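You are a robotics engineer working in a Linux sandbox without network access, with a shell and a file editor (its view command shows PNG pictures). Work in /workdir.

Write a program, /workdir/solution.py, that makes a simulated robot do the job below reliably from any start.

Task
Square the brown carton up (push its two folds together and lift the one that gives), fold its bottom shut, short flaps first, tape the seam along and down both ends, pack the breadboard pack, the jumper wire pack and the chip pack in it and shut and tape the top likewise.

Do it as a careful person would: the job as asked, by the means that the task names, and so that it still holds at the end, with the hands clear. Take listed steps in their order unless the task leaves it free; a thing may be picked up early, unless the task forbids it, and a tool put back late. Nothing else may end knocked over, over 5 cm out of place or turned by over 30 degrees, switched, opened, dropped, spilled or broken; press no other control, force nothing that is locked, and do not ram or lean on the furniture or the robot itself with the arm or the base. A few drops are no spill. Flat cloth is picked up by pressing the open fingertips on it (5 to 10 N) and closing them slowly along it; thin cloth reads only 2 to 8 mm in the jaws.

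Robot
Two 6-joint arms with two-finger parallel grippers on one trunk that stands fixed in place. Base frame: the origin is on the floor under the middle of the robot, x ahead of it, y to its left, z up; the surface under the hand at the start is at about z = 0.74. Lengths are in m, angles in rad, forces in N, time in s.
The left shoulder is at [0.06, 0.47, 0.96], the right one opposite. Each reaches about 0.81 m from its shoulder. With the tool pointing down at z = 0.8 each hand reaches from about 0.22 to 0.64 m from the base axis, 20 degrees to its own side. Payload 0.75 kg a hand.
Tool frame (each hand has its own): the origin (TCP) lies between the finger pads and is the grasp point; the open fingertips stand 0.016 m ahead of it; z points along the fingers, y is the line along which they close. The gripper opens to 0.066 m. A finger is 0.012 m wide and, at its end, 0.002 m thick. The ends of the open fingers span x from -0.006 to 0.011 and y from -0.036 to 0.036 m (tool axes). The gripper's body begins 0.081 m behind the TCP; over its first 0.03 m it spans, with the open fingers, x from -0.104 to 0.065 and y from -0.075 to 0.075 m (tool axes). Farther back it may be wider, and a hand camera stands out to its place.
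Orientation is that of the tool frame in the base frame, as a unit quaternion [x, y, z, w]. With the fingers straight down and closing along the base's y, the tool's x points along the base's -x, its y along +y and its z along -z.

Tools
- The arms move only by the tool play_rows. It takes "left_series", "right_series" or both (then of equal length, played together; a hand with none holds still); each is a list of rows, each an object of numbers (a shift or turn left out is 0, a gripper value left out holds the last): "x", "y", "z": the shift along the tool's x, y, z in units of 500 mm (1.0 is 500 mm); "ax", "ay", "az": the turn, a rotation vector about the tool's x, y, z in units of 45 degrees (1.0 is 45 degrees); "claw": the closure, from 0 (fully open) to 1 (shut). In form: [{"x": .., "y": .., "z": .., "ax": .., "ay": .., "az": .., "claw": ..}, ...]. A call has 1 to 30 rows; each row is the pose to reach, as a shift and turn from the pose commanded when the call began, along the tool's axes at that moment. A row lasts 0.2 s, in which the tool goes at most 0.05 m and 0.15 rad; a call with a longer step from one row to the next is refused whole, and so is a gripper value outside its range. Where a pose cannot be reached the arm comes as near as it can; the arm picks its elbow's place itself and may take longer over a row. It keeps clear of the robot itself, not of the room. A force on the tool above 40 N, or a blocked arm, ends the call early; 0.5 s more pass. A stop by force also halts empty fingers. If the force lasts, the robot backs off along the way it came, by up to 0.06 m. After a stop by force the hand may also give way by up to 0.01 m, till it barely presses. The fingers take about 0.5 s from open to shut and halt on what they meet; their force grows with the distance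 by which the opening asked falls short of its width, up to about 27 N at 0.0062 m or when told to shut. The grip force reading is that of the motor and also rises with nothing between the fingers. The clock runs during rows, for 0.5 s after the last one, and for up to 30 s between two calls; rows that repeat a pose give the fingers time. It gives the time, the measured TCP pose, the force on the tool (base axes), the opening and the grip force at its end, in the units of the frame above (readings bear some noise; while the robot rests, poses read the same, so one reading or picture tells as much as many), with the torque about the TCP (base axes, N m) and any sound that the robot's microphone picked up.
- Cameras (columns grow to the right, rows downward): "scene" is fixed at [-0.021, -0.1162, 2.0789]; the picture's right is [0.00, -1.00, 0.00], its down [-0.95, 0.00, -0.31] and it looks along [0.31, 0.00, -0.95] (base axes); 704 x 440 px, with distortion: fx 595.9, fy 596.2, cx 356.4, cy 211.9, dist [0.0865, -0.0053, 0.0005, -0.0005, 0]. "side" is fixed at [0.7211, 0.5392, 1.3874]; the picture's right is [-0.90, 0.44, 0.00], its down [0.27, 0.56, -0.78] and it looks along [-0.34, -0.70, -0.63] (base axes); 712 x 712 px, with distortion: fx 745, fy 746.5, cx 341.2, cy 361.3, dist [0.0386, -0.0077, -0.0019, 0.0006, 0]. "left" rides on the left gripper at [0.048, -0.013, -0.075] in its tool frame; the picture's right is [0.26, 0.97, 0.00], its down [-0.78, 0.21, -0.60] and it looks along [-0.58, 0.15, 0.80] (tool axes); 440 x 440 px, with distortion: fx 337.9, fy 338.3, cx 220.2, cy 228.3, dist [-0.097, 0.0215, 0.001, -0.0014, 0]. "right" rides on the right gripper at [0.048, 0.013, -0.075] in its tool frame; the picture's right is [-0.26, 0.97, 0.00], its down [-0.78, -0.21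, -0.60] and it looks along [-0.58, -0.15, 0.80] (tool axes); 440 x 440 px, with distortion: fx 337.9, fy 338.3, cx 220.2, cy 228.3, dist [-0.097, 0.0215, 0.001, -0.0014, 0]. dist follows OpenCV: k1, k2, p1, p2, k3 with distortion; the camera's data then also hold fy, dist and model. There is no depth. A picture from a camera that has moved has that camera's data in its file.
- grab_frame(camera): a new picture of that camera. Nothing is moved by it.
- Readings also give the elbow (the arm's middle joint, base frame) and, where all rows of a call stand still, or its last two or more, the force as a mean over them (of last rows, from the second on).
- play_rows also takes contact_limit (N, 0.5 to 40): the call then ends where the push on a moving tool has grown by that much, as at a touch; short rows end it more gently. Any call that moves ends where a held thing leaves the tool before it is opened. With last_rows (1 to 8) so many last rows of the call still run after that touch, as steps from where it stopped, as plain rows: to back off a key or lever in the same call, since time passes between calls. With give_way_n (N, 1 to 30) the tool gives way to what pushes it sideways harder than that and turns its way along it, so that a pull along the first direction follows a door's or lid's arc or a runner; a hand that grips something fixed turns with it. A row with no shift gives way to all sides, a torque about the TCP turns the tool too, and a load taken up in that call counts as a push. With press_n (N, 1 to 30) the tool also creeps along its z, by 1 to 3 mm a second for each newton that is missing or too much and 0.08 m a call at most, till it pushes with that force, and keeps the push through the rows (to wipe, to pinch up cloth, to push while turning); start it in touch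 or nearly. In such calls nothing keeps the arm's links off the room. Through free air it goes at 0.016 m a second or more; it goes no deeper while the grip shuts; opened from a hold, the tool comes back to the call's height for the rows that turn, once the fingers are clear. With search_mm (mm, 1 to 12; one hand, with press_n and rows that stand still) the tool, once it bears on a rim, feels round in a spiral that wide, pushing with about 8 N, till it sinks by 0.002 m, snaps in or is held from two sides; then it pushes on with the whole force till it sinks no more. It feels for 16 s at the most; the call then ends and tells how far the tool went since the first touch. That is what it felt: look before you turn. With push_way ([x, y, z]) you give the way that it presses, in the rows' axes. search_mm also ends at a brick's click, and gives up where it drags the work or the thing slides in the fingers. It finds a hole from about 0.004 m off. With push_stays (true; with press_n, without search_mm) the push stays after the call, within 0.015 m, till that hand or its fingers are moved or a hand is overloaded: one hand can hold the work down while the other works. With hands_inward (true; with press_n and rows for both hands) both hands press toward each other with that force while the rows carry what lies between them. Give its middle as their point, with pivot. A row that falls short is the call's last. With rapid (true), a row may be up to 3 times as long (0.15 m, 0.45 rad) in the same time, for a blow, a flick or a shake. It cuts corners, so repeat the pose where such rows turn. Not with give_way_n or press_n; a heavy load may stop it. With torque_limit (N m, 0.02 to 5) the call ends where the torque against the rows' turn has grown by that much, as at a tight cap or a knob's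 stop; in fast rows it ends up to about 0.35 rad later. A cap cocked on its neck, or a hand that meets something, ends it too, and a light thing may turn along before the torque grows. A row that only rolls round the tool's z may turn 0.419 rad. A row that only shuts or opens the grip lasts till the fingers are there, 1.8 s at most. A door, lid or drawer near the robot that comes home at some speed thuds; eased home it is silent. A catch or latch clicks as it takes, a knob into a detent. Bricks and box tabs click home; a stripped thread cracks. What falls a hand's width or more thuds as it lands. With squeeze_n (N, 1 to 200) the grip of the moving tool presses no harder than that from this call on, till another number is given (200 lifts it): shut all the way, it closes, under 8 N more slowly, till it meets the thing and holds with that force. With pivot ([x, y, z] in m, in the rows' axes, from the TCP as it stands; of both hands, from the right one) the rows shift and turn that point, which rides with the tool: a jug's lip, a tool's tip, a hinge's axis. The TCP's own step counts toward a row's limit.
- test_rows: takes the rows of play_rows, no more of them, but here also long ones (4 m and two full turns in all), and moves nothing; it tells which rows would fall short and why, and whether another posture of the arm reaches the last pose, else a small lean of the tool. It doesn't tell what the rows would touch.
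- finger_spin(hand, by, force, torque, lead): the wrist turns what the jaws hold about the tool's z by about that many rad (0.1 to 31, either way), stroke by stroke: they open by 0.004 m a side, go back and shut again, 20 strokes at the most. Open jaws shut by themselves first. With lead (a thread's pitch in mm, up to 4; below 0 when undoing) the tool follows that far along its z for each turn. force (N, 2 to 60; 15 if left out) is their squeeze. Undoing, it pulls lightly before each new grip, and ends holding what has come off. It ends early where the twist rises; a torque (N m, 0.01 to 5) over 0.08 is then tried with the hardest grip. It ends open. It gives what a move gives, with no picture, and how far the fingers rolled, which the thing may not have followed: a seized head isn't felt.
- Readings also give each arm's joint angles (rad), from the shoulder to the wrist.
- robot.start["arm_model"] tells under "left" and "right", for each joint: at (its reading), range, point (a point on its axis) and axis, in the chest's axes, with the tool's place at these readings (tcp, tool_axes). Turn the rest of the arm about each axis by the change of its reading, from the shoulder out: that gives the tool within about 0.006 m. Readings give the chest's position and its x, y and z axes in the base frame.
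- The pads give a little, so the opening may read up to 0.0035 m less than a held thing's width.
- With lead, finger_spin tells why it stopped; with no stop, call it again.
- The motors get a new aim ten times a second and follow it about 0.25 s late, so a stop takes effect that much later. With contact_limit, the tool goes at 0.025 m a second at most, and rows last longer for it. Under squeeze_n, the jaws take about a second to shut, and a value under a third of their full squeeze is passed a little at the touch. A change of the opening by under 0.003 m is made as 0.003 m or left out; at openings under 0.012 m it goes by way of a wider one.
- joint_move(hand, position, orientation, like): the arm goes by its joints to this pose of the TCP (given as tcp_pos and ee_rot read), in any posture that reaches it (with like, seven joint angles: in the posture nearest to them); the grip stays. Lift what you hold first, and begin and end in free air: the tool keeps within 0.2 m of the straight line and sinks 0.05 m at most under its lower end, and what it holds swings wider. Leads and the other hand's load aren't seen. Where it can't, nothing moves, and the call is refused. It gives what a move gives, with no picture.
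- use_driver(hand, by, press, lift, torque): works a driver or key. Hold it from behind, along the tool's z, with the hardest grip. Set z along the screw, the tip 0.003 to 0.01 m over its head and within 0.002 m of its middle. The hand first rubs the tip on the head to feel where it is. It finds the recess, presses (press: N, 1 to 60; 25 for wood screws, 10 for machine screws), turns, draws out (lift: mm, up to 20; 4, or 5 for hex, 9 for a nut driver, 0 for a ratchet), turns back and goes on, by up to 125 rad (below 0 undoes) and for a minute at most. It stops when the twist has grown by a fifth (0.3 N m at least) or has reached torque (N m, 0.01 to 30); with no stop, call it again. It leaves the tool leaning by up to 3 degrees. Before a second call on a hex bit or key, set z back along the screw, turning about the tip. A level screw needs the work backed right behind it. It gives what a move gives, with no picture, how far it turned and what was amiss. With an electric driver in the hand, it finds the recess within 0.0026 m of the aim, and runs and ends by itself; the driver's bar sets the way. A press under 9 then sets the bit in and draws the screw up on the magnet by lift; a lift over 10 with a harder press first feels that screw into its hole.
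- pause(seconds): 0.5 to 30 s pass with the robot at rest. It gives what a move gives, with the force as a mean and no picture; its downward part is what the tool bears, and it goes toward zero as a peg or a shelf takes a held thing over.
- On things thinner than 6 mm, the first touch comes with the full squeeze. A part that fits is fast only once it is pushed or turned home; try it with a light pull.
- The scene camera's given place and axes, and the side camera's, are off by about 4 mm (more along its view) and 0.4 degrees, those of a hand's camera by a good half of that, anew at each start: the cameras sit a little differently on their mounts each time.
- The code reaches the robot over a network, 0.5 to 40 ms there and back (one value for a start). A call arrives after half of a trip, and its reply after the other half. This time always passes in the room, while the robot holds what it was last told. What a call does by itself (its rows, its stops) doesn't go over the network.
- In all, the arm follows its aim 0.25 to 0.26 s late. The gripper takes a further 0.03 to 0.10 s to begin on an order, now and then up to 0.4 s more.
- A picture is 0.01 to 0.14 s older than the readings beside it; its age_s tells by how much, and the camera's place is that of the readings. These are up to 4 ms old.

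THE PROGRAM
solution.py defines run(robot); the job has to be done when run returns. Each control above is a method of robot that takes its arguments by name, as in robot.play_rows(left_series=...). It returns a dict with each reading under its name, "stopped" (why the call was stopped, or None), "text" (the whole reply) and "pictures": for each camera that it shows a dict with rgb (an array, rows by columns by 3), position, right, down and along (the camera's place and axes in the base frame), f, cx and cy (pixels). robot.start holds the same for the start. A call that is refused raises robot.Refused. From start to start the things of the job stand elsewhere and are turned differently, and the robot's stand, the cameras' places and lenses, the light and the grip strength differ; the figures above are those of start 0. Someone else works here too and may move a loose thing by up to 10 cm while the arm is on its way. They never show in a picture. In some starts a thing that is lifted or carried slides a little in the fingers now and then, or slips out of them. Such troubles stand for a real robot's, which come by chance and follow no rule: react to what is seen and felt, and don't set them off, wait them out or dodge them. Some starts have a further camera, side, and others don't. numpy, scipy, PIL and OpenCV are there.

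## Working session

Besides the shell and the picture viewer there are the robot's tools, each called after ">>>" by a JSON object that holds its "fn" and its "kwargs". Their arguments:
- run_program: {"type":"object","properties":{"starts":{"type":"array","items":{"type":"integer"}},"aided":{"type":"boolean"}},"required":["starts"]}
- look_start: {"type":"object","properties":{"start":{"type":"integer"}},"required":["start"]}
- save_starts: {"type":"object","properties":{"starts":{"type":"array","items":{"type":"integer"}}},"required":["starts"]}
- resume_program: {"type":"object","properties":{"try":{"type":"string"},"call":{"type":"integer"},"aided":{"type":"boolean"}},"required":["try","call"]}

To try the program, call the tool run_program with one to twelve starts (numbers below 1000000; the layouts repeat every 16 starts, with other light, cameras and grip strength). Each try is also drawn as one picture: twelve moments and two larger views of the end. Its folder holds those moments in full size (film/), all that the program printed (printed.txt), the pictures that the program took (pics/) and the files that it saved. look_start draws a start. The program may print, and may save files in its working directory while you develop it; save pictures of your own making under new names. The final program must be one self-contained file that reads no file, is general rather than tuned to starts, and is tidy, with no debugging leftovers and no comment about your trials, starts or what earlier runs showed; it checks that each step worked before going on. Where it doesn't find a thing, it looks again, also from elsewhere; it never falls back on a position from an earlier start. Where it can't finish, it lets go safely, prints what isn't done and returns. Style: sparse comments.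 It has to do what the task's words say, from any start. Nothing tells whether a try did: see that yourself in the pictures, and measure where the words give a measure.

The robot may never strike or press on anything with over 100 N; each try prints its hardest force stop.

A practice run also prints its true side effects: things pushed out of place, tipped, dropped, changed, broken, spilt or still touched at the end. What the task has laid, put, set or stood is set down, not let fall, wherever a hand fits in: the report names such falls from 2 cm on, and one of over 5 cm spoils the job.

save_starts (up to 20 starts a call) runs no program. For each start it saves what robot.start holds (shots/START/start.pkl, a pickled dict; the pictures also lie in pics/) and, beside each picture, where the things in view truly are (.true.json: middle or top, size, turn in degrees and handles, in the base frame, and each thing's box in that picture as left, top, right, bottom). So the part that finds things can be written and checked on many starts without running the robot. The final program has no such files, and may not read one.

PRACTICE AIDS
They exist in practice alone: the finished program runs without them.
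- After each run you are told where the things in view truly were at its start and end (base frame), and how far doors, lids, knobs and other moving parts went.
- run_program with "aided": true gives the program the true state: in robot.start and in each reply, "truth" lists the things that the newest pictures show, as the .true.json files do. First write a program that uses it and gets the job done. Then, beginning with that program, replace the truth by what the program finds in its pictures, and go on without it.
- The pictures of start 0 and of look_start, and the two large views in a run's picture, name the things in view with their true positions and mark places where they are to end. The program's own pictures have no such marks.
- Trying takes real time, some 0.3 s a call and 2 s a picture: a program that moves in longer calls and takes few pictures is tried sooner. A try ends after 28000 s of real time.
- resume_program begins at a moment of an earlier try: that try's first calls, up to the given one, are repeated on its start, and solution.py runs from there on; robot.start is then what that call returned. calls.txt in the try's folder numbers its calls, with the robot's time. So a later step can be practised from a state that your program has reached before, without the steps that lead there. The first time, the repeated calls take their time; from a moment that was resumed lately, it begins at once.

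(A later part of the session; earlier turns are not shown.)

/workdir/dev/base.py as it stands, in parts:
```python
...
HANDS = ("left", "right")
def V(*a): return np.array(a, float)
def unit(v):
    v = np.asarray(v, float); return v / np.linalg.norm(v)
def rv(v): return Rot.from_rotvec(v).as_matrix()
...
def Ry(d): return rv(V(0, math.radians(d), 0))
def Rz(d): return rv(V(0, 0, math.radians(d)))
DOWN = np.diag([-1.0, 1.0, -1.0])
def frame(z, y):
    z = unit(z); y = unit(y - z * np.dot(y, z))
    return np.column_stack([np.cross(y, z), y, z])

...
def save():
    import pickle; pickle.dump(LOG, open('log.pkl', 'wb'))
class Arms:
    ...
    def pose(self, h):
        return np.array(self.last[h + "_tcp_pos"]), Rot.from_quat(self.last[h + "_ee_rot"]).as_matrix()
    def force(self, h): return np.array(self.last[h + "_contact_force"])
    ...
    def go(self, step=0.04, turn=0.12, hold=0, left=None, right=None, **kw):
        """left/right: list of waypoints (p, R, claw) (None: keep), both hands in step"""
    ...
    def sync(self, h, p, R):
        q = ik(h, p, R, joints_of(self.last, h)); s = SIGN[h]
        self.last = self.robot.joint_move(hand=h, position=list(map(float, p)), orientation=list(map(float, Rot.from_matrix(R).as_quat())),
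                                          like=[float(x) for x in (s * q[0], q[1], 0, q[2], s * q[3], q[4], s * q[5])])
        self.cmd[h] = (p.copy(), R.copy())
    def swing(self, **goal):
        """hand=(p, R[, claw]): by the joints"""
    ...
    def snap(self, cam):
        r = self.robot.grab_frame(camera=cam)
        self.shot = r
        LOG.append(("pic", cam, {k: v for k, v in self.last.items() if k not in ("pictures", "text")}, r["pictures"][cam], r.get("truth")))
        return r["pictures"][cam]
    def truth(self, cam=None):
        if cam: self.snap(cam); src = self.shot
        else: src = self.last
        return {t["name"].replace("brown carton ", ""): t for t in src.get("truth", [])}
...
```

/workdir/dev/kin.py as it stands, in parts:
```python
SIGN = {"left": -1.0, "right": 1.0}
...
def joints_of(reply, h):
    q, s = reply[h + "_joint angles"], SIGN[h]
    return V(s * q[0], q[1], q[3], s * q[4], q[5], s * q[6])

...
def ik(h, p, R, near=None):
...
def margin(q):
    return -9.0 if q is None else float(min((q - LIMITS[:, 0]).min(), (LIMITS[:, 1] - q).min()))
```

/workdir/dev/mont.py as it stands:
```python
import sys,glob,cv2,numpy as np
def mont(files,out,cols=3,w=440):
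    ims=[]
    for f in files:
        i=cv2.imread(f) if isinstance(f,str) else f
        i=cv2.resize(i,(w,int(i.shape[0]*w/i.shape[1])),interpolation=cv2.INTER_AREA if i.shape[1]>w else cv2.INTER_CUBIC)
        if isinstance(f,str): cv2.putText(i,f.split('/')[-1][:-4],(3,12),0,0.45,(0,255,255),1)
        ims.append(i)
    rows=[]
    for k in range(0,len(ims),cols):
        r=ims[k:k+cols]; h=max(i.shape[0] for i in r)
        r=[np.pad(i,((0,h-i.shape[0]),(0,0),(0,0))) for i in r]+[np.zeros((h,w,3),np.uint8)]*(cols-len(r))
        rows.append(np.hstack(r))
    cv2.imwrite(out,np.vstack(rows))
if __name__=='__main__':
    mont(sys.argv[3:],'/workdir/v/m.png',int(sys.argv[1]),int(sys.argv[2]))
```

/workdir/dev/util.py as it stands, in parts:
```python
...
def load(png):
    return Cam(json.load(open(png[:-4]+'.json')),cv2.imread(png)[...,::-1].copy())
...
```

>>> {"fn": "run_program", "kwargs": {"starts": [4], "aided": true}}

```text
start 4: the program ran to its end; ended at 40 s after 33 calls; force stops 0; side effects: kit gun is still touched; picture: runs/014_start4/film.png
truly, at the start (base frame, m): brown carton middle [0.365, -0.11, 0.742], turned -90.0 degrees; breadboard pack middle [0.568, 0.031, 0.75], turned -20.0 degrees; brown carton inside top [0.32, -0.11, 0.813], turned -90.0 degrees; jumper wire pack middle [0.395, 0.143, 0.753], turned -43.0 degrees; chip pack middle [0.402, 0.057, 0.752], turned -173.0 degrees; brown carton back wall middle [0.365, -0.25, 0.751], turned to 178.0 degrees (shut 90.0, open 0.0); brown carton back top flap middle [0.451, -0.25, 0.751], turned to 0.0 degrees (shut 90.0, open 0.0); brown carton back bottom flap middle [0.279, -0.25, 0.751], turned to 0.0 degrees (shut 90.0, open 0.0); brown carton front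 top flap middle [0.451, -0.11, 0.742], turned to 0.0 degrees (shut 90.0, open 0.0); brown carton left wall middle [0.365, -0.08, 0.748], turned to 2.0 degrees (shut 90.0, open 0.0); brown carton left top flap middle [0.447, -0.08, 0.748], turned to 0.0 degrees (shut 90.0, open 0.0); brown carton front bottom flap middle [0.279, -0.11, 0.742], turned to 0.0 degrees (shut 90.0, open 0.0); brown carton left bottom flap middle [0.283, -0.08, 0.748], turned to 0.0 degrees (shut 90.0, open 0.0); red tape gun middle [0.414, -0.461, 0.769], turned 10.0 degrees; red meter lead middle [0.57, 0.408, 0.806]; black meter lead middle [0.577, 0.406, 0.806]
truly, at the end (base frame, m): brown carton middle [0.365, -0.11, 0.742], turned -90.0 degrees; breadboard pack middle [0.568, 0.031, 0.75], turned -20.0 degrees; brown carton inside top [0.32, -0.11, 0.813], turned -90.0 degrees; jumper wire pack middle [0.395, 0.143, 0.753], turned -43.0 degrees; chip pack middle [0.402, 0.057, 0.752], turned -173.0 degrees; red tape gun middle [0.48, -0.184, 0.856], turned -150.0 degrees; brown carton front top flap middle [0.451, -0.11, 0.742], turned to 0.1 degrees (shut 90.0, open 0.0); brown carton left top flap middle [0.447, -0.08, 0.748], turned to 0.0 degrees (shut 90.0, open 0.0); brown carton back top flap middle [0.451, -0.25, 0.751], turned to 0.0 degrees (shut 90.0, open 0.0); brown carton left wall middle [0.365, -0.08, 0.748], turned to 2.0 degrees (shut 90.0, open 0.0); brown carton back wall middle [0.365, -0.25, 0.751], turned to 178.0 degrees (shut 90.0, open 0.0); brown carton left bottom flap middle [0.283, -0.08, 0.748], turned to 0.0 degrees (shut 90.0, open 0.0); brown carton front bottom flap middle [0.279, -0.11, 0.742], turned to -0.0 degrees (shut 90.0, open 0.0);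 carton leaflet middle [0.799, -0.2, 0.873], turned -90.0 degrees; brown carton back bottom flap middle [0.279, -0.25, 0.751], turned to 0.0 degrees (shut 90.0, open 0.0); red meter lead middle [0.57, 0.408, 0.806]
truly, parts that move: brown carton back wall turns from 90 (shut) to 0 (open) degrees: 178 at the start, 178 to 178 on the way, 178 at the end; brown carton back top flap turns from 90 (shut) to 0 (open) degrees: 0 at the start, 0 to 0 on the way, 0 at the end; brown carton back bottom flap turns from 90 (shut) to 0 (open) degrees: 0 at the start, 0 to 0 on the way, 0 at the end; brown carton front top flap turns from 90 (shut) to 0 (open) degrees: 0 at the start, 0 to 0.1 on the way, 0.1 at the end; brown carton left wall turns from 90 (shut) to 0 (open) degrees: 2 at the start, 2 to 2 on the way, 2 at the end; brown carton left top flap turns from 90 (shut) to 0 (open) degrees: 0 at the start, 0 to 0 on the way, 0 at the end; brown carton front bottom flap turns from 90 (shut) to 0 (open) degrees: 0 at the start, 0 to 0 on the way, -0 at the end; brown carton left bottom flap turns from 90 (shut) to 0 (open) degrees: 0 at the start, 0 to 0 on the way, 0 at the end
  23.  32.] [ 21.  -1. -25.] ro [ 508. -488.  834.] 40 c [0.365, -0.11, 0.742] e [ -5.   1. -14.] F [ 1. -0. -6.] 
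down [-52.  21.  29.] [ 21.   1. -28.] ro [ 400. -170.  805.] 82 c [0.365, -0.11, 0.742] e [ -4.  -4. -14.] F [-2. -1. -4.] 
z0.79 [-51.  21.  29.] [ 22.   2. -27.] ro [ 403. -167.  780.] 82 c [0.365, -0.11, 0.742] e [-2. -2. -9.] F [ 1.  0. -3.] 
z0.78 [-51.  22.  30.] [ 22.   2. -28.] ro [ 404. -165.  770.] 83 c [0.365, -0.11, 0.742] e [-2. -2. -8.] F [ 1. -0. -2.] 
z0.77 [-51.  22.  29.] [ 23.   2. -28.] ro [ 404. -162.  766.] 83 c [0.365, -0.11, 0.742] e [-0. -1. -2.] F [ 0. -0.  4.] 
z0.76 [-51.  21.  27.] [ 24.   2. -27.] ro [ 405. -158.  766.] 82 c [0.365, -0.11, 0.742] e [2. 1. 6.] F [ 1. -1. 11.] 
z0.75 [-52.  21.  26.] [ 25.   2. -27.] ro [ 408. -154.  765.] 81 c [0.365, -0.11, 0.742] e [ 4.  3. 15.] F [ 2.  2. 16.] 
z0.74 [-56.  22.   1.] [ 36.  -1. -18.] ro [ 403. -185.  753.] 58 c [0.365, -0.11, 0.745] e [-2. -0. -2.] F [1. 1. 3.] 
269, -0.281]
right_contact_force: [0.7, 0.6, 2.9]
right_torque: [-0.15, 0.3, -0.02]
right_width: 0.0218
right_grip_force: 33.0
right_joint angles: [0.447, 0.346, 0.0, 1.745, 0.963, 0.915, 1.477]
right_elbow: [0.202, -0.4019, 1.222]
right joints allow a turn about the tool's z of: [1.571, -4.363]
chest position: [0.0001, -0.0002, 0.96]
chest axes: [[1.0, 0.0, 0.0], [0.0, 1.0, 0.0], [0.0, 0.0, 1.0]]
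d0.02 [-55.  22.  -1.] [ 35.  -1. -17.] ro [ 384. -192.  751.] 55 c [0.365, -0.11, 0.745] e [  0.  -3. -17.] F [ 4.  2. -4.] 
d0.05 [-55.  22.  -1.] [ 35.  -1. -16.] ro [ 352. -193.  751.] 55 c [0.365, -0.11, 0.745] e [ -1.  -4. -17.] F [ 3.  2. -4.] 
d0.08 [-55.  22.   1.] [ 35.  -0. -17.] ro [ 323. -192.  752.] 56 c [0.365, -0.11, 0.744] e [ -1.  -3. -15.] F [ 3.  1. -5.] 
z0.78 [-55.  22.  12.] [ 31.   2. -22.] ro [ 318. -186.  767.] 64 c [0.365, -0.11, 0.742] e [ -3.  -4. -22.] F [ 1.  0. -6.] 
z0.8 [-56.  22.  11.] [ 31.   0. -21.] ro [ 319. -186.  787.] 64 c [0.365, -0.11, 0.742] e [ -2.  -4. -22.] F [ 0.  0. -6.] 
z0.83 [-56.  22.  12.] [ 31.   1. -21.] ro [ 320. -185.  817.] 64 c [0.365, -0.11, 0.742] e [ -0.  -3. -22.] F [ 2.  0. -6.] 
l-20 [-55.  21.   9.] [ 32.  -1. -23.] ro [ 327. -184.  827.] 68 c [0.365, -0.11, 0.742] e [ -3.  -2. -13.] F [-4. -0. -4.] 
l-40 [-55.  19.   7.] [ 31.  -2. -25.] ro [ 331. -186.  825.] 73 c [0.365, -0.11, 0.742] e [ -2.  -3. -12.] F [-4. -1. -4.] 
l-60 [-58.  18.   5.] [ 29.  -5. -26.] ro [ 333. -186.  826.] 80 c [0.365, -0.11, 0.742] e [-1. -1. -6.] F [-8. -2. -2.]
```

```bash
cd /workdir; cat > dev/crop.py <<'E'
import sys,cv2,numpy as np,glob,os
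# crop.py cols scale x0 y0 x1 y1 patterns
cols,sc=int(sys.argv[1]),float(sys.argv[2]); x0,y0,x1,y1=map(int,sys.argv[3:7])
R=os.environ.get('RUN') or sorted(glob.glob('/workdir/runs/*'))[-1]
fs=[f for p in sys.argv[7:] for f in sorted(glob.glob(f'{R}/pics/{p}.png')) if '/000_' not in f]
ims=[]
for f in fs:
    im=cv2.resize(cv2.imread(f)[y0:y1,x0:x1],None,fx=sc,fy=sc,interpolation=cv2.INTER_CUBIC if sc>1 else cv2.INTER_AREA)
    cv2.putText(im,os.path.basename(f)[:-4],(2,12),0,0.45,(0,255,255),1); ims.append(im)
while len(ims)%cols: ims.append(ims[0]*0)
cv2.imwrite('/workdir/v/m.png',np.vstack([np.hstack(ims[i:i+cols]) for i in range(0,len(ims),cols)]))
E
python3 dev/crop.py 5 1 250 250 550 550 '*_side'
```

```text
(no output)
```

View /workdir/v/m.png

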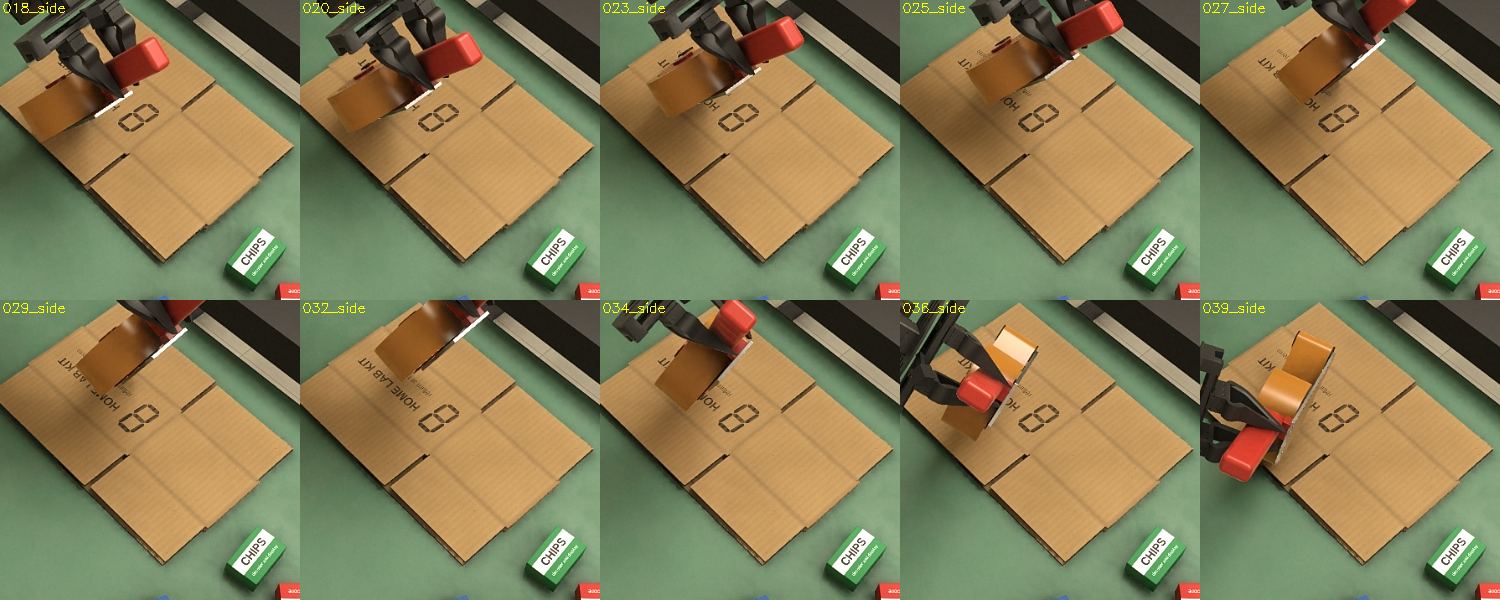

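```bash
cd /workdir; cat > dev/gun.py <<'E'
from scipy.optimize import least_squares
def gunR(az,lean):
    z=-V(math.cos(math.radians(az)),math.sin(math.radians(az)),0); x=V(0,0,-1)
    return np.column_stack([x,np.cross(z,x),z])@Rz(lean)
ROLLER=V(0.141,-0.05,0); GRASP=V(-0.055,-0.018,-0.004)
EYE={'left':(V(0.048,-0.013,-0.075),unit(V(-0.58,0.15,0.8))),'right':(V(0.048,0.013,-0.075),unit(V(-0.58,-0.15,0.8)))}
def look(h,target,az,down,dist):
    d=V(math.cos(math.radians(az))*math.cos(math.radians(down)),math.sin(math.radians(az))*math.cos(math.radians(down)),-math.sin(math.radians(down)))
    side=V(-math.sin(math.radians(az)),math.cos(math.radians(az)),0)
    R=frame(d,side)@frame(EYE[h][1],V(0,1,0)).T
    return (target-d*dist-R@EYE[h][0],R)
def truegun(t,R0):
    c=V(*t['centre']); hd=V(*t['handles'][0])-c
    def res(x):
        R=rv(x)@R0; y=math.radians(t['yaw'])
        return np.r_[(R@V(-0.0935,-0.0175,0)-hd)/0.0005,(math.degrees(math.acos(R[2,2]))-t['tilt'])/0.4,(R[1,0]*math.cos(y)-R[0,0]*math.sin(y))/0.01,x/0.2]
    return c,rv(least_squares(res,np.zeros(3)).x)@R0
class Gun:
    def __init__(s,A): s.A=A; s.TG=Ry(-40)@DOWN; s.PG=GRASP
    def pick(s,g,x=-0.055):
        A=s.A; G=Rz(g['yaw']); p=V(*g['centre'])+G@V(x,-0.018,-0.004); R=G@DOWN
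        A.go(right=[(p+V(0,0,0.08),R,0),(p,R,0)],hold=1)
        A.go(right=(None,None,1),hold=5)
        A.go(right=(p+V(0,0,0.22),R),step=0.02,hold=2)
    def true(s): return truegun(s.A.truth()['red tape gun'],s.A.pose('right')[1]@s.TG.T)
    def learn(s):
        c,G=s.true(); p,R=s.A.cmd['right']; s.TG=G.T@R; s.PG=G.T@(p-c)
    def at(s,r,lean,az=90):
        G=gunR(az,lean); return (r+G@(s.PG-ROLLER),G@s.TG)
    def tell(s,tag,cam=None):
        A=s.A
        if cam: A.snap(cam)
        c,G=s.true(); P,Q=A.pose('right'); f=lambda v:','.join(f'{x:.0f}' for x in v)
        gx=Q.T@G[:,0]; t=A.truth().get('brown carton')
        print(tag,'ro',f((c+G@ROLLER)*1000),'roll %.0f tw %.0f'%(math.degrees(math.asin(G[2,2])),math.degrees(math.atan2(gx[2],-gx[0]))),'e',f((P-A.cmd['right'][0])*1000),'F',f(A.force('right')),'c',t and f(V(*t['centre'])*1000),*[l for l in A.last['text'].split('\n') if 'sound' in l or 'heard' in l])
E
cat > dev/g1.py <<'E'
def run(robot):
    A = Arms(robot); U=Gun(A)
    A.sync('left',V(0.3,0.2,1.0),DOWN); A.sync('right',V(0.3,-0.3,1.0),DOWN)
    T=A.truth('scene'); c=V(*T['brown carton']['centre'])
    U.pick(T['red tape gun'])
    r0=V(c[0]+0.04,c[1]-0.03,0.80)
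    A.swing(right=U.at(r0,0),left=look('left',V(r0[0]-0.03,r0[1],0.77),-110,25,0.24))
    for i in range(2):
        A.snap('left'); U.learn(); A.go(right=U.at(r0,0),hold=1); U.tell('down')
    for z in (0.77,0.765,0.76,0.755,0.75):
        A.go(right=U.at(V(r0[0],r0[1],z),0),step=0.005,hold=1); U.tell(f'z{z}')
    A.snap('left')
    for d in (0.01,0.03,0.05,0.08):
        A.go(right=U.at(V(r0[0]-d,r0[1],z),0),step=0.005,hold=1); U.tell(f'd{d}','left')
    for z in (0.78,0.80):
        A.go(right=U.at(V(r0[0]-d,r0[1],z),0),step=0.01,hold=1); U.tell(f'z{z}','left')
    A.snap('right')
    save()
E
./mk dev/base.py dev/kin.py dev/gun.py dev/g1.py
```

```text
(no output)
```

>>> {"fn": "run_program", "kwargs": {"starts": [4], "aided": true}}

```text
start 4: the program ran to its end; ended at 33 s after 30 calls; force stops 0; side effects: kit gun is still touched; picture: runs/015_start4/film.png
truly, at the start (base frame, m): brown carton middle [0.365, -0.11, 0.742], turned -90.0 degrees; breadboard pack middle [0.568, 0.031, 0.75], turned -20.0 degrees; brown carton inside top [0.32, -0.11, 0.813], turned -90.0 degrees; jumper wire pack middle [0.395, 0.143, 0.753], turned -43.0 degrees; chip pack middle [0.402, 0.057, 0.752], turned -173.0 degrees; brown carton back wall middle [0.365, -0.25, 0.751], turned to 178.0 degrees (shut 90.0, open 0.0); brown carton back top flap middle [0.451, -0.25, 0.751], turned to 0.0 degrees (shut 90.0, open 0.0); brown carton back bottom flap middle [0.279, -0.25, 0.751], turned to 0.0 degrees (shut 90.0, open 0.0); brown carton front top flap middle [0.451, -0.11, 0.742], turned to 0.0 degrees (shut 90.0, open 0.0); brown carton left wall middle [0.365, -0.08, 0.748], turned to 2.0 degrees (shut 90.0, open 0.0); brown carton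 left top flap middle [0.447, -0.08, 0.748], turned to 0.0 degrees (shut 90.0, open 0.0); brown carton front bottom flap middle [0.279, -0.11, 0.742], turned to 0.0 degrees (shut 90.0, open 0.0); brown carton left bottom flap middle [0.283, -0.08, 0.748], turned to 0.0 degrees (shut 90.0, open 0.0); red tape gun middle [0.414, -0.461, 0.769], turned 10.0 degrees; red meter lead middle [0.57, 0.408, 0.806]; black meter lead middle [0.577, 0.406, 0.806]
truly, at the end (base frame, m): brown carton middle [0.365, -0.11, 0.742], turned -90.0 degrees; breadboard pack middle [0.568, 0.031, 0.75], turned -20.0 degrees; brown carton inside top [0.32, -0.11, 0.813], turned -90.0 degrees; jumper wire pack middle [0.395, 0.143, 0.753], turned -43.0 degrees; chip pack middle [0.402, 0.057, 0.752], turned -173.0 degrees; red tape gun middle [0.371, -0.141, 0.942], turned -122.0 degrees; brown carton left top flap middle [0.447, -0.08, 0.748], turned to 0.0 degrees (shut 90.0, open 0.0); brown carton left wall middle [0.365, -0.08, 0.748], turned to 2.0 degrees (shut 90.0, open 0.0); brown carton front top flap middle [0.451, -0.11, 0.742], turned to 0.0 degrees (shut 90.0, open 0.0); brown carton left bottom flap middle [0.283, -0.08, 0.748], turned to 0.0 degrees (shut 90.0, open 0.0); brown carton front bottom flap middle [0.279, -0.11, 0.742], turned to 0.0 degrees (shut 90.0, open 0.0); brown carton back top flap middle [0.451, -0.25, 0.751], turned to 0.0 degrees (shut 90.0, open 0.0); brown carton back wall middle [0.365, -0.25, 0.751], turned to 178.0 degrees (shut 90.0, open 0.0); brown carton back bottom flap middle [0.279, -0.25, 0.751], turned to 0.0 degrees (shut 90.0, open 0.0); carton leaflet middle [0.799, -0.2, 0.873], turned -90.0 degrees; red meter lead middle [0.57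, 0.408, 0.806]
truly, parts that move: brown carton back wall turns from 90 (shut) to 0 (open) degrees: 178 at the start, 178 to 178 on the way, 178 at the end; brown carton back top flap turns from 90 (shut) to 0 (open) degrees: 0 at the start, 0 to 0 on the way, 0 at the end; brown carton back bottom flap turns from 90 (shut) to 0 (open) degrees: 0 at the start, 0 to 0 on the way, 0 at the end; brown carton front top flap turns from 90 (shut) to 0 (open) degrees: 0 at the start, 0 to 0 on the way, 0 at the end; brown carton left wall turns from 90 (shut) to 0 (open) degrees: 2 at the start, 2 to 2 on the way, 2 at the end; brown carton left top flap turns from 90 (shut) to 0 (open) degrees: 0 at the start, 0 to 0 on the way, 0 at the end; brown carton front bottom flap turns from 90 (shut) to 0 (open) degrees: 0 at the start, 0 to 0 on the way, 0 at the end; brown carton left bottom flap turns from 90 (shut) to 0 (open) degrees: 0 at the start, 0 to 0 on the way, 0 at the end
down ro 409,-139,790 roll -0 tw 39 e 1,-2,-25 F 4,2,-5 c 365,-110,742
down ro 403,-139,801 roll -0 tw 39 e 1,-2,-23 F 4,2,-4 c 365,-110,742
z0.77 ro 406,-135,785 roll -1 tw 39 e -1,-3,-9 F 1,-0,-3 c 365,-110,742
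z0.765 ro 406,-135,781 roll -1 tw 39 e -1,-3,-8 F 0,-0,-3 c 365,-110,742
z0.76 ro 408,-135,776 roll -1 tw 39 e -1,-3,-9 F -0,0,-3 c 365,-110,742
z0.755 ro 405,-135,770 roll -1 tw 39 e -1,-3,-9 F 0,-0,-1 c 365,-110,742
z0.75 ro 406,-135,766 roll -1 tw 39 e -1,-2,-8 F 0,-0,-4 c 365,-110,742
d0.01 ro 397,-130,765 roll -2 tw 39 e 2,-2,-10 F 3,1,3 c 365,-110,742
d0.03 ro 377,-129,765 roll -2 tw 39 e 2,-1,-10 F 3,2,2 c 365,-110,742
d0.05 ro 358,-129,764 roll -2 tw 40 e 2,-1,-10 F 3,1,1 c 365,-110,742
d0.08 ro 327,-136,765 roll -1 tw 39 e 2,-2,-10 F 2,1,2 c 365,-110,742
z0.78 ro 321,-138,782 roll 0 tw 39 e -2,-4,-23 F 1,0,-6 c 365,-110,742
z0.8 ro 321,-138,801 roll 0 tw 39 e -1,-3,-23 F 0,1,-7 c 365,-110,742
```

```bash
cd /workdir; ./mm 5 300 '*_left' '*_right'
```

```text
(no output)
```

View /workdir/v/m.png

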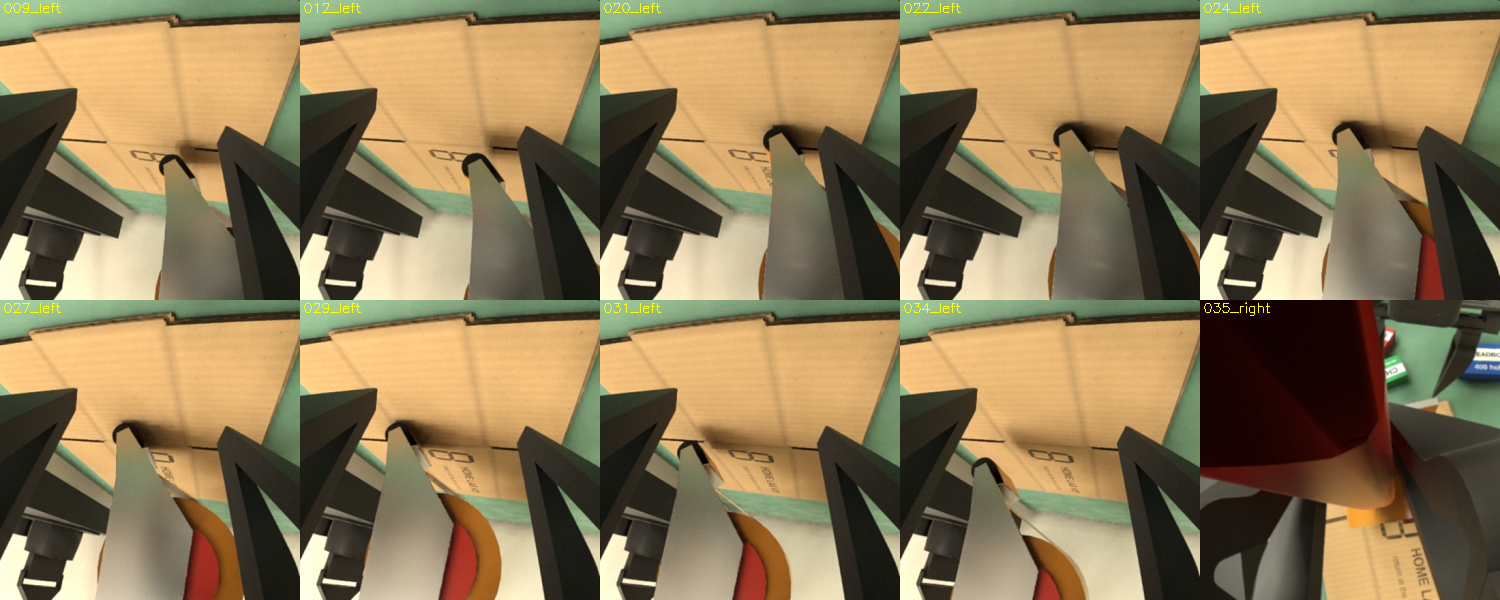

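```bash
cd /workdir; cat > dev/g1.py <<'E'
def run(robot):
    A = Arms(robot); U=Gun(A)
    A.sync('left',V(0.3,0.2,1.0),DOWN); A.sync('right',V(0.3,-0.3,1.0),DOWN)
    T=A.truth('scene'); c=V(*T['brown carton']['centre'])
    U.pick(T['red tape gun'])
    r0=V(c[0]+0.05,c[1]-0.03,0.80)
    A.swing(right=U.at(r0,0),left=look('left',V(r0[0]-0.01,r0[1],0.76),-125,35,0.25))
    for lean in (0,30,-30):
        A.go(right=U.at(r0+V(0,0,0.02),lean))
        for i in range(2):
            A.snap('left'); U.learn(); A.go(right=[U.at(r0+V(0,0,0.02),lean),U.at(r0,lean)],hold=1)
        for z in (0.765,0.755):
            A.go(right=U.at(V(r0[0],r0[1],z),lean),step=0.005,hold=3); U.tell(f'l{lean} z{z}')
        for d in (0.02,0.05):
            A.go(right=U.at(V(r0[0]-d,r0[1],z),lean),step=0.005,hold=1); U.tell(f'd{d}')
        A.snap('left')
        A.go(right=U.at(V(r0[0]-d,r0[1],0.81),lean),step=0.01,hold=1); U.tell(f'up','left')
    save()
E
./mk dev/base.py dev/kin.py dev/gun.py dev/g1.py
```

```text
(no output)
```

>>> {"fn": "run_program", "kwargs": {"starts": [4], "aided": true}}

```text
start 4: the program crashed; ended at 10 s after 6 calls; force stops 0; side effects: kit gun is still touched; picture: runs/016_start4/film.png
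truly, at the start (base frame, m): brown carton middle [0.365, -0.11, 0.742], turned -90.0 degrees; breadboard pack middle [0.568, 0.031, 0.75], turned -20.0 degrees; brown carton inside top [0.32, -0.11, 0.813], turned -90.0 degrees; jumper wire pack middle [0.395, 0.143, 0.753], turned -43.0 degrees; chip pack middle [0.402, 0.057, 0.752], turned -173.0 degrees; brown carton back wall middle [0.365, -0.25, 0.751], turned to 178.0 degrees (shut 90.0, open 0.0); brown carton back top flap middle [0.451, -0.25, 0.751], turned to 0.0 degrees (shut 90.0, open 0.0); brown carton back bottom flap middle [0.279, -0.25, 0.751], turned to 0.0 degrees (shut 90.0, open 0.0); brown carton front top flap middle [0.451, -0.11, 0.742], turned to 0.0 degrees (shut 90.0, open 0.0); brown carton left wall middle [0.365, -0.08, 0.748], turned to 2.0 degrees (shut 90.0, open 0.0); brown carton left top flap middle [0.447, -0.08, 0.748], turned to 0.0 degrees (shut 90.0, open 0.0); brown carton front bottom flap middle [0.279, -0.11, 0.742], turned to 0.0 degrees (shut 90.0, open 0.0); brown carton left bottom flap middle [0.283, -0.08, 0.748], turned to 0.0 degrees (shut 90.0, open 0.0); red tape gun middle [0.414, -0.461, 0.769], turned 10.0 degrees; red meter lead middle [0.57, 0.408, 0.806]; black meter lead middle [0.577, 0.406, 0.806]
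truly, at the end (base frame, m): brown carton middle [0.365, -0.11, 0.742], turned -90.0 degrees; breadboard pack middle [0.568, 0.031, 0.75], turned -20.0 degrees; brown carton inside top [0.32, -0.11, 0.813], turned -90.0 degrees; jumper wire pack middle [0.395, 0.143, 0.753], turned -43.0 degrees; chip pack middle [0.402, 0.057, 0.752], turned -173.0 degrees; red tape gun middle [0.404, -0.456, 0.936], turned 15.0 degrees; brown carton right wall middle [0.365, -0.28, 0.744], turned to 2.0 degrees (shut 90.0, open 0.0); brown carton right bottom flap middle [0.283, -0.28, 0.744], turned to -0.0 degrees (shut 90.0, open 0.0); brown carton right top flap middle [0.447, -0.28, 0.744], turned to -0.0 degrees (shut 90.0, open 0.0); brown carton back wall middle [0.365, -0.25, 0.751], turned to 178.0 degrees (shut 90.0, open 0.0); brown carton back bottom flap middle [0.279, -0.25, 0.751], turned to 0.0 degrees (shut 90.0, open 0.0); brown carton back top flap middle [0.451, -0.25, 0.751], turned to 0.0 degrees (shut 90.0, open 0.0); brown carton left bottom flap middle [0.283, -0.08, 0.748], turned to 0.0 degrees (shut 90.0, open 0.0); brown carton left wall middle [0.365, -0.08, 0.748], turned to 2.0 degrees (shut 90.0, open 0.0); red meter lead middle [0.57, 0.408, 0.806]; brown carton front bottom flap middle [0.279, -0.11, 0.742], turned to 0.0 degrees (shut 90.0, open 0.0)
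truly, parts that move: brown carton back wall turns from 90 (shut) to 0 (open) degrees: 178 at the start, 178 to 178 on the way, 178 at the end; brown carton back top flap turns from 90 (shut) to 0 (open) degrees: 0 at the start, 0 to 0 on the way, 0 at the end; brown carton back bottom flap turns from 90 (shut) to 0 (open) degrees: 0 at the start, 0 to 0 on the way, 0 at the end; brown carton front top flap turns from 90 (shut) to 0 (open) degrees: 0 at the start, 0 to 0 on the way, 0 at the end; brown carton left wall turns from 90 (shut) to 0 (open) degrees: 2 at the start, 2 to 2 on the way, 2 at the end; brown carton left top flap turns from 90 (shut) to 0 (open) degrees: 0 at the start, 0 to 0 on the way, 0 at the end; brown carton front bottom flap turns from 90 (shut) to 0 (open) degrees: 0 at the start, 0 to 0 on the way, 0 at the end; brown carton left bottom flap turns from 90 (shut) to 0 (open) degrees: 0 at the start, 0 to 0 on the way, 0 at the end
Traceback (most recent call last):
  File "solution.py", line 219, in run
    A.swing(right=U.at(r0,0),left=look('left',V(r0[0]-0.01,r0[1],0.76),-125,35,0.25))
    ~~~~~~~^^^^^^^^^^^^^^^^^^^^^^^^^^^^^^^^^^^^^^^^^^^^^^^^^^^^^^^^^^^^^^^^^^^^^^^^^^
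  File "solution.py", line 94, in swing
    P = [fk(h, q0 + (q1 - q0) * t) for t in np.linspace(0, 1, 21)]
                     ~~~^~~~
TypeError: unsupported operand type(s) for -: 'NoneType' and 'float'
```

```bash
cd /workdir; ./mm 4 300 '*_left'
```

```text
Traceback (most recent call last):
  File "/workdir/dev/mont.py", line 16, in <module>
    mont(sys.argv[3:],'/workdir/v/m.png',int(sys.argv[1]),int(sys.argv[2]))
    ~~~~^^^^^^^^^^^^^^^^^^^^^^^^^^^^^^^^^^^^^^^^^^^^^^^^^^^^^^^^^^^^^^^^^^^
  File "/workdir/dev/mont.py", line 14, in mont
    cv2.imwrite(out,np.vstack(rows))
                    ~~~~~~~~~^^^^^^
ValueError: need at least one array to concatenate
```

View /workdir/v/m.png

```text
The path /workdir/v/m.png does not exist. Please provide a valid path.
```

```bash
cd /workdir; cat > dev/mock.py <<'E'
# kinematic dry run of solution.py: python3 dev/mock.py START
import sys,os,copy,runpy; sys.path.insert(0,'/workdir/dev')
from util import *
class Refused(Exception): pass
class Mock:
    Refused=Refused
    def __init__(s,n):
        s.start=pickle.load(open(f'/workdir/shots/{n}/start.pkl','rb')); s.r=copy.deepcopy(s.start); s.T={}
        for f in glob.glob(f'/workdir/shots/{n}/pics/*.true.json'):
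            for t in json.load(open(f))['things']: s.T[t['name']]=t
        s.start['truth']=s.r['truth']=list(s.T.values()); s.r['stopped']=None; s.held=None
        s.P={h:(V(*s.r[h+'_tcp_pos']),Rot.from_quat(s.r[h+'_ee_rot']).as_matrix()) for h in HANDS}
    def set(s,h,p,R,like=None):
        q=ik(h,p,R,joints_of(s.r,h) if like is None else like); assert margin(q)>0,(h,p,q); g=SIGN[h]
        s.P[h]=(p,R); s.r[h+'_tcp_pos']=list(p); s.r[h+'_ee_rot']=list(Rot.from_matrix(R).as_quat()); s.r[h+'_joint angles']=[g*q[0],q[1],0,q[2],g*q[3],q[4],g*q[5]]
        if h=='right' and s.held:
            t=s.T['red tape gun']; G=R@s.held[1]; c=p+R@s.held[0]
            t.update(centre=list(c),yaw=math.degrees(math.atan2(G[1,0],G[0,0])),tilt=math.degrees(math.acos(G[2,2])),handles=[list(c+G@V(-0.0935,-0.0175,0))])
    def play_rows(s,**kw):
        for h in HANDS:
            rows=kw.get(h+'_series')
            if not rows: continue
            assert len(rows)<=30
            p0,R0=s.P[h]
            for r in rows:
                p=p0+R0@V(*[r.get(k,0) for k in 'xyz'])*0.5; R=R0@rv(V(*[r.get('a'+k,0) for k in 'xyz'])*math.pi/4)
                assert np.linalg.norm(p-s.P[h][0])<0.0501*(3 if kw.get('rapid') else 1)
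                s.set(h,p,R)
                if 'claw' in r:
                    s.r[h+'_width']=0.066*(1-r['claw']); t=s.T['red tape gun']
                    if h=='right' and r['claw']>0.9 and not s.held and np.linalg.norm(p-V(*t['handles'][0]))<0.06:
                        G=Rz(t['yaw']); W=G@Ry(40); s.held=(R.T@W@G.T@(V(*t['centre'])-p),R.T@W)
            n=len(rows)
        s.r['time_s']+=0.5+0.2*n
        return copy.copy(s.r)
    def joint_move(s,hand,position,orientation,like=None):
        s.set(hand,V(*position),Rot.from_quat(orientation).as_matrix(),like and joints_of({hand+'_joint angles':like},hand)); return copy.copy(s.r)
    def pause(s,seconds): return copy.copy(s.r)
    def grab_frame(s,camera): return dict(pictures={camera:s.start['pictures'][camera]},truth=s.r['truth'])
os.makedirs('/tmp/mock',exist_ok=True); os.chdir('/tmp/mock')
m=Mock(int(sys.argv[1]))
import io,contextlib,traceback
o=io.StringIO()
try:
    with contextlib.redirect_stdout(o): runpy.run_path('/workdir/solution.py')['run'](m)
    print('mock ok, t=%.0f'%m.r['time_s'])
except Exception:
    print(o.getvalue()[-300:]); print(''.join(traceback.format_exc().splitlines(True)[-12:])[-900:])
if len(sys.argv)>2: print(o.getvalue())
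E
sed -i 's/-125,35,0.25/-115,25,0.25/' dev/g1.py; ./mk dev/base.py dev/kin.py dev/gun.py dev/g1.py; python3 dev/mock.py 4
```

```text
Traceback (most recent call last):
  File "/workdir/dev/mock.py", line 45, in <module>
    with contextlib.redirect_stdout(o): runpy.run_path('/workdir/solution.py')['run'](m)
                                        ~~~~~~~~~~~~~~~~~~~~~~~~~~~~~~~~~~~~~~~~~~~~~^^^
  File "/workdir/solution.py", line 219, in run
    A.swing(right=U.at(r0,0),left=look('left',V(r0[0]-0.01,r0[1],0.76),-115,25,0.25))
    ~~~~~~~^^^^^^^^^^^^^^^^^^^^^^^^^^^^^^^^^^^^^^^^^^^^^^^^^^^^^^^^^^^^^^^^^^^^^^^^^^
  File "/workdir/solution.py", line 94, in swing
    P = [fk(h, q0 + (q1 - q0) * t) for t in np.linspace(0, 1, 21)]
                     ~~~^~~~
TypeError: unsupported operand type(s) for -: 'NoneType' and 'float'
```

```bash
cd /workdir; sed -i "s/V(r0\[0\]-0.01,r0\[1\],0.76),-115,25,0.25/V(r0[0]-0.04,r0[1],0.77),-110,25,0.24/" dev/g1.py; ./mk dev/base.py dev/kin.py dev/gun.py dev/g1.py; python3 dev/mock.py 4
```

```text
mock ok, t=52
```

>>> {"fn": "run_program", "kwargs": {"starts": [4], "aided": true}}

```text
start 4: the program ran to its end; ended at 56 s after 43 calls; force stops 0; side effects: kit gun is still touched; picture: runs/017_start4/film.png
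truly, at the start (base frame, m): brown carton middle [0.365, -0.11, 0.742], turned -90.0 degrees; breadboard pack middle [0.568, 0.031, 0.75], turned -20.0 degrees; brown carton inside top [0.32, -0.11, 0.813], turned -90.0 degrees; jumper wire pack middle [0.395, 0.143, 0.753], turned -43.0 degrees; chip pack middle [0.402, 0.057, 0.752], turned -173.0 degrees; brown carton back wall middle [0.365, -0.25, 0.751], turned to 178.0 degrees (shut 90.0, open 0.0); brown carton back top flap middle [0.451, -0.25, 0.751], turned to 0.0 degrees (shut 90.0, open 0.0); brown carton back bottom flap middle [0.279, -0.25, 0.751], turned to 0.0 degrees (shut 90.0, open 0.0); brown carton front top flap middle [0.451, -0.11, 0.742], turned to 0.0 degrees (shut 90.0, open 0.0); brown carton left wall middle [0.365, -0.08, 0.748], turned to 2.0 degrees (shut 90.0, open 0.0); brown carton left top flap middle [0.447, -0.08, 0.748], turned to 0.0 degrees (shut 90.0, open 0.0); brown carton front bottom flap middle [0.279, -0.11, 0.742], turned to 0.0 degrees (shut 90.0, open 0.0); brown carton left bottom flap middle [0.283, -0.08, 0.748], turned to 0.0 degrees (shut 90.0, open 0.0); red tape gun middle [0.414, -0.461, 0.769], turned 10.0 degrees; red meter lead middle [0.57, 0.408, 0.806]; black meter lead middle [0.577, 0.406, 0.806]
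truly, at the end (base frame, m): brown carton middle [0.365, -0.11, 0.742], turned -90.0 degrees; breadboard pack middle [0.568, 0.031, 0.75], turned -20.0 degrees; brown carton inside top [0.32, -0.11, 0.813], turned -90.0 degrees; jumper wire pack middle [0.395, 0.143, 0.753], turned -43.0 degrees; chip pack middle [0.402, 0.057, 0.752], turned -173.0 degrees; red tape gun middle [0.475, -0.138, 0.894], turned -179.0 degrees; brown carton left top flap middle [0.447, -0.08, 0.748], turned to 0.0 degrees (shut 90.0, open 0.0); brown carton left wall middle [0.365, -0.08, 0.748], turned to 2.0 degrees (shut 90.0, open 0.0); brown carton front top flap middle [0.451, -0.11, 0.742], turned to 0.1 degrees (shut 90.0, open 0.0); brown carton left bottom flap middle [0.283, -0.08, 0.748], turned to 0.0 degrees (shut 90.0, open 0.0); brown carton front bottom flap middle [0.279, -0.11, 0.742], turned to 0.0 degrees (shut 90.0, open 0.0); brown carton back top flap middle [0.451, -0.25, 0.75], turned to 0.5 degrees (shut 90.0, open 0.0); brown carton back wall middle [0.365, -0.25, 0.751], turned to 178.0 degrees (shut 90.0, open 0.0); brown carton back bottom flap middle [0.279, -0.25, 0.751], turned to 0.0 degrees (shut 90.0, open 0.0); carton leaflet middle [0.799, -0.2, 0.873], turned -90.0 degrees; red meter lead middle [0.57, 0.408, 0.806]
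truly, parts that move: brown carton back wall turns from 90 (shut) to 0 (open) degrees: 178 at the start, 178 to 178 on the way, 178 at the end; brown carton back top flap turns from 90 (shut) to 0 (open) degrees: 0 at the start, 0 to 0.5 on the way, 0.5 at the end; brown carton back bottom flap turns from 90 (shut) to 0 (open) degrees: 0 at the start, 0 to 0 on the way, 0 at the end; brown carton front top flap turns from 90 (shut) to 0 (open) degrees: 0 at the start, 0 to 0.1 on the way, 0.1 at the end; brown carton left wall turns from 90 (shut) to 0 (open) degrees: 2 at the start, 2 to 2 on the way, 2 at the end; brown carton left top flap turns from 90 (shut) to 0 (open) degrees: 0 at the start, 0 to 0 on the way, 0 at the end; brown carton front bottom flap turns from 90 (shut) to 0 (open) degrees: 0 at the start, 0 to 0 on the way, 0 at the end; brown carton left bottom flap turns from 90 (shut) to 0 (open) degrees: 0 at the start, 0 to 0 on the way, 0 at the end
l0 z0.765 ro 417,-135,775 roll -1 tw 39 e -1,-4,-9 F -0,-0,-3 c 365,-110,742
l0 z0.755 ro 417,-137,765 roll -1 tw 39 e -2,-4,-9 F -1,-0,-2 c 365,-110,742
d0.02 ro 399,-130,765 roll -2 tw 40 e 2,-1,-10 F 4,1,2 c 365,-110,742
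d0.05 ro 367,-128,765 roll -2 tw 40 e 2,-2,-10 F 3,1,-0 c 365,-110,742
up ro 363,-139,804 roll -0 tw 39 e -0,-3,-25 F 1,1,-7 c 365,-110,742
l30 z0.765 ro 420,-140,766 roll -1 tw 40 e -0,-2,-7 F -0,-0,-2 c 365,-110,742
l30 z0.755 ro 428,-138,764 roll -1 tw 40 e 0,-1,-2 F -0,-0,2 c 365,-110,742
d0.02 ro 416,-140,764 roll 0 tw 40 e 3,-1,-5 F 3,1,2 c 365,-110,742
d0.05 ro 386,-139,765 roll 0 tw 40 e 2,-0,-4 F 2,2,1 c 365,-110,742
up ro 360,-150,794 roll 2 tw 39 e -3,-4,-20 F 1,0,-6 c 365,-110,742
l-30 z0.765 ro 413,-136,765 roll -0 tw 39 e -1,-4,-18 F 2,0,-4 c 365,-110,742
l-30 z0.755 ro 412,-131,765 roll -0 tw 39 e -1,-3,-10 F 1,-1,0 c 365,-110,742
d0.02 ro 380,-135,764 roll 1 tw 37 e -1,-3,-21 F 6,2,0 c 365,-110,742
d0.05 ro 352,-132,764 roll 1 tw 38 e -1,-3,-21 F 5,1,-0 c 365,-110,742
up ro 357,-138,802 roll 1 tw 38 e -1,-2,-32 F 2,1,-6 c 365,-110,742
```

```bash
cd /workdir; ./mm 4 300 '*_left'
```

```text
(no output)
```

View /workdir/v/m.png

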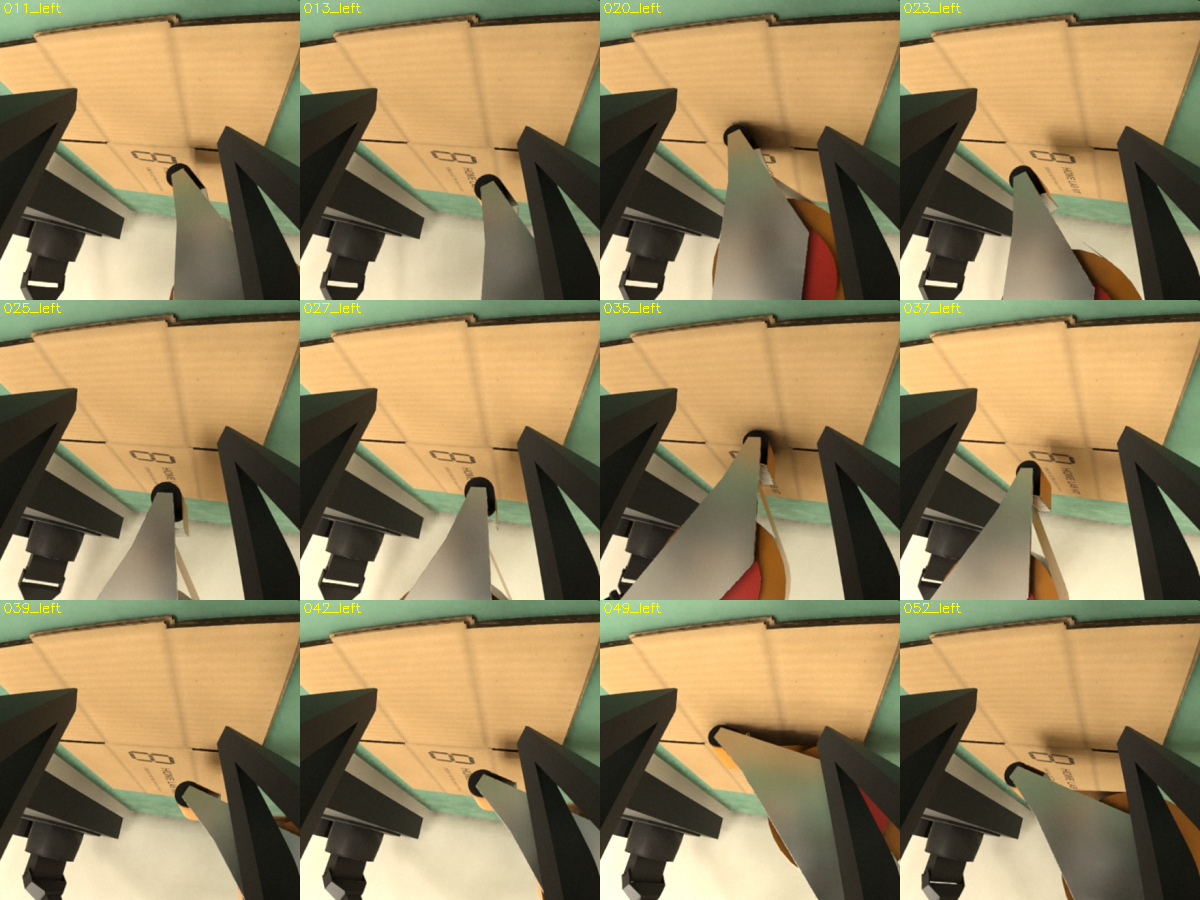

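```bash
cd /workdir; cat > dev/g1.py <<'E'
def run(robot):
    A = Arms(robot); U=Gun(A)
    A.sync('left',V(0.3,0.2,1.0),DOWN); A.sync('right',V(0.3,-0.3,1.0),DOWN)
    T=A.truth('scene'); c=V(*T['brown carton']['centre'])
    U.pick(T['red tape gun'])
    r0=V(c[0]+0.04,c[1]-0.03,0.80)
    A.swing(right=U.at(r0,0),left=look('left',V(r0[0]-0.03,r0[1],0.77),-110,25,0.24))
    for lean,F in ((0,8),(0,16),(-30,10),(30,10)):
        A.go(right=U.at(r0+V(0,0,0.02),lean))
        for i in range(2):
            A.snap('left'); U.learn(); A.go(right=[U.at(r0+V(0,0,0.02),lean),U.at(r0,lean)],hold=1)
        for z in np.arange(0.755,0.70,-0.004):
            A.go(right=U.at(V(r0[0],r0[1],z),lean),step=0.005,hold=1)
            if A.force('right')[2]>F: break
        A.go(right=(None,None),hold=5); U.tell(f'l{lean} z{z:.3f}')
        for d in (0.02,0.05):
            A.go(right=U.at(V(r0[0]-d,r0[1],z),lean),step=0.005,hold=1); U.tell(f'd{d}')
        A.snap('left')
        A.go(right=U.at(V(r0[0]-d,r0[1],0.81),lean),step=0.01,hold=1); U.tell(f'up','left')
    save()
E
./mk dev/base.py dev/kin.py dev/gun.py dev/g1.py; python3 dev/mock.py 4
```

```text
mock ok, t=116
```

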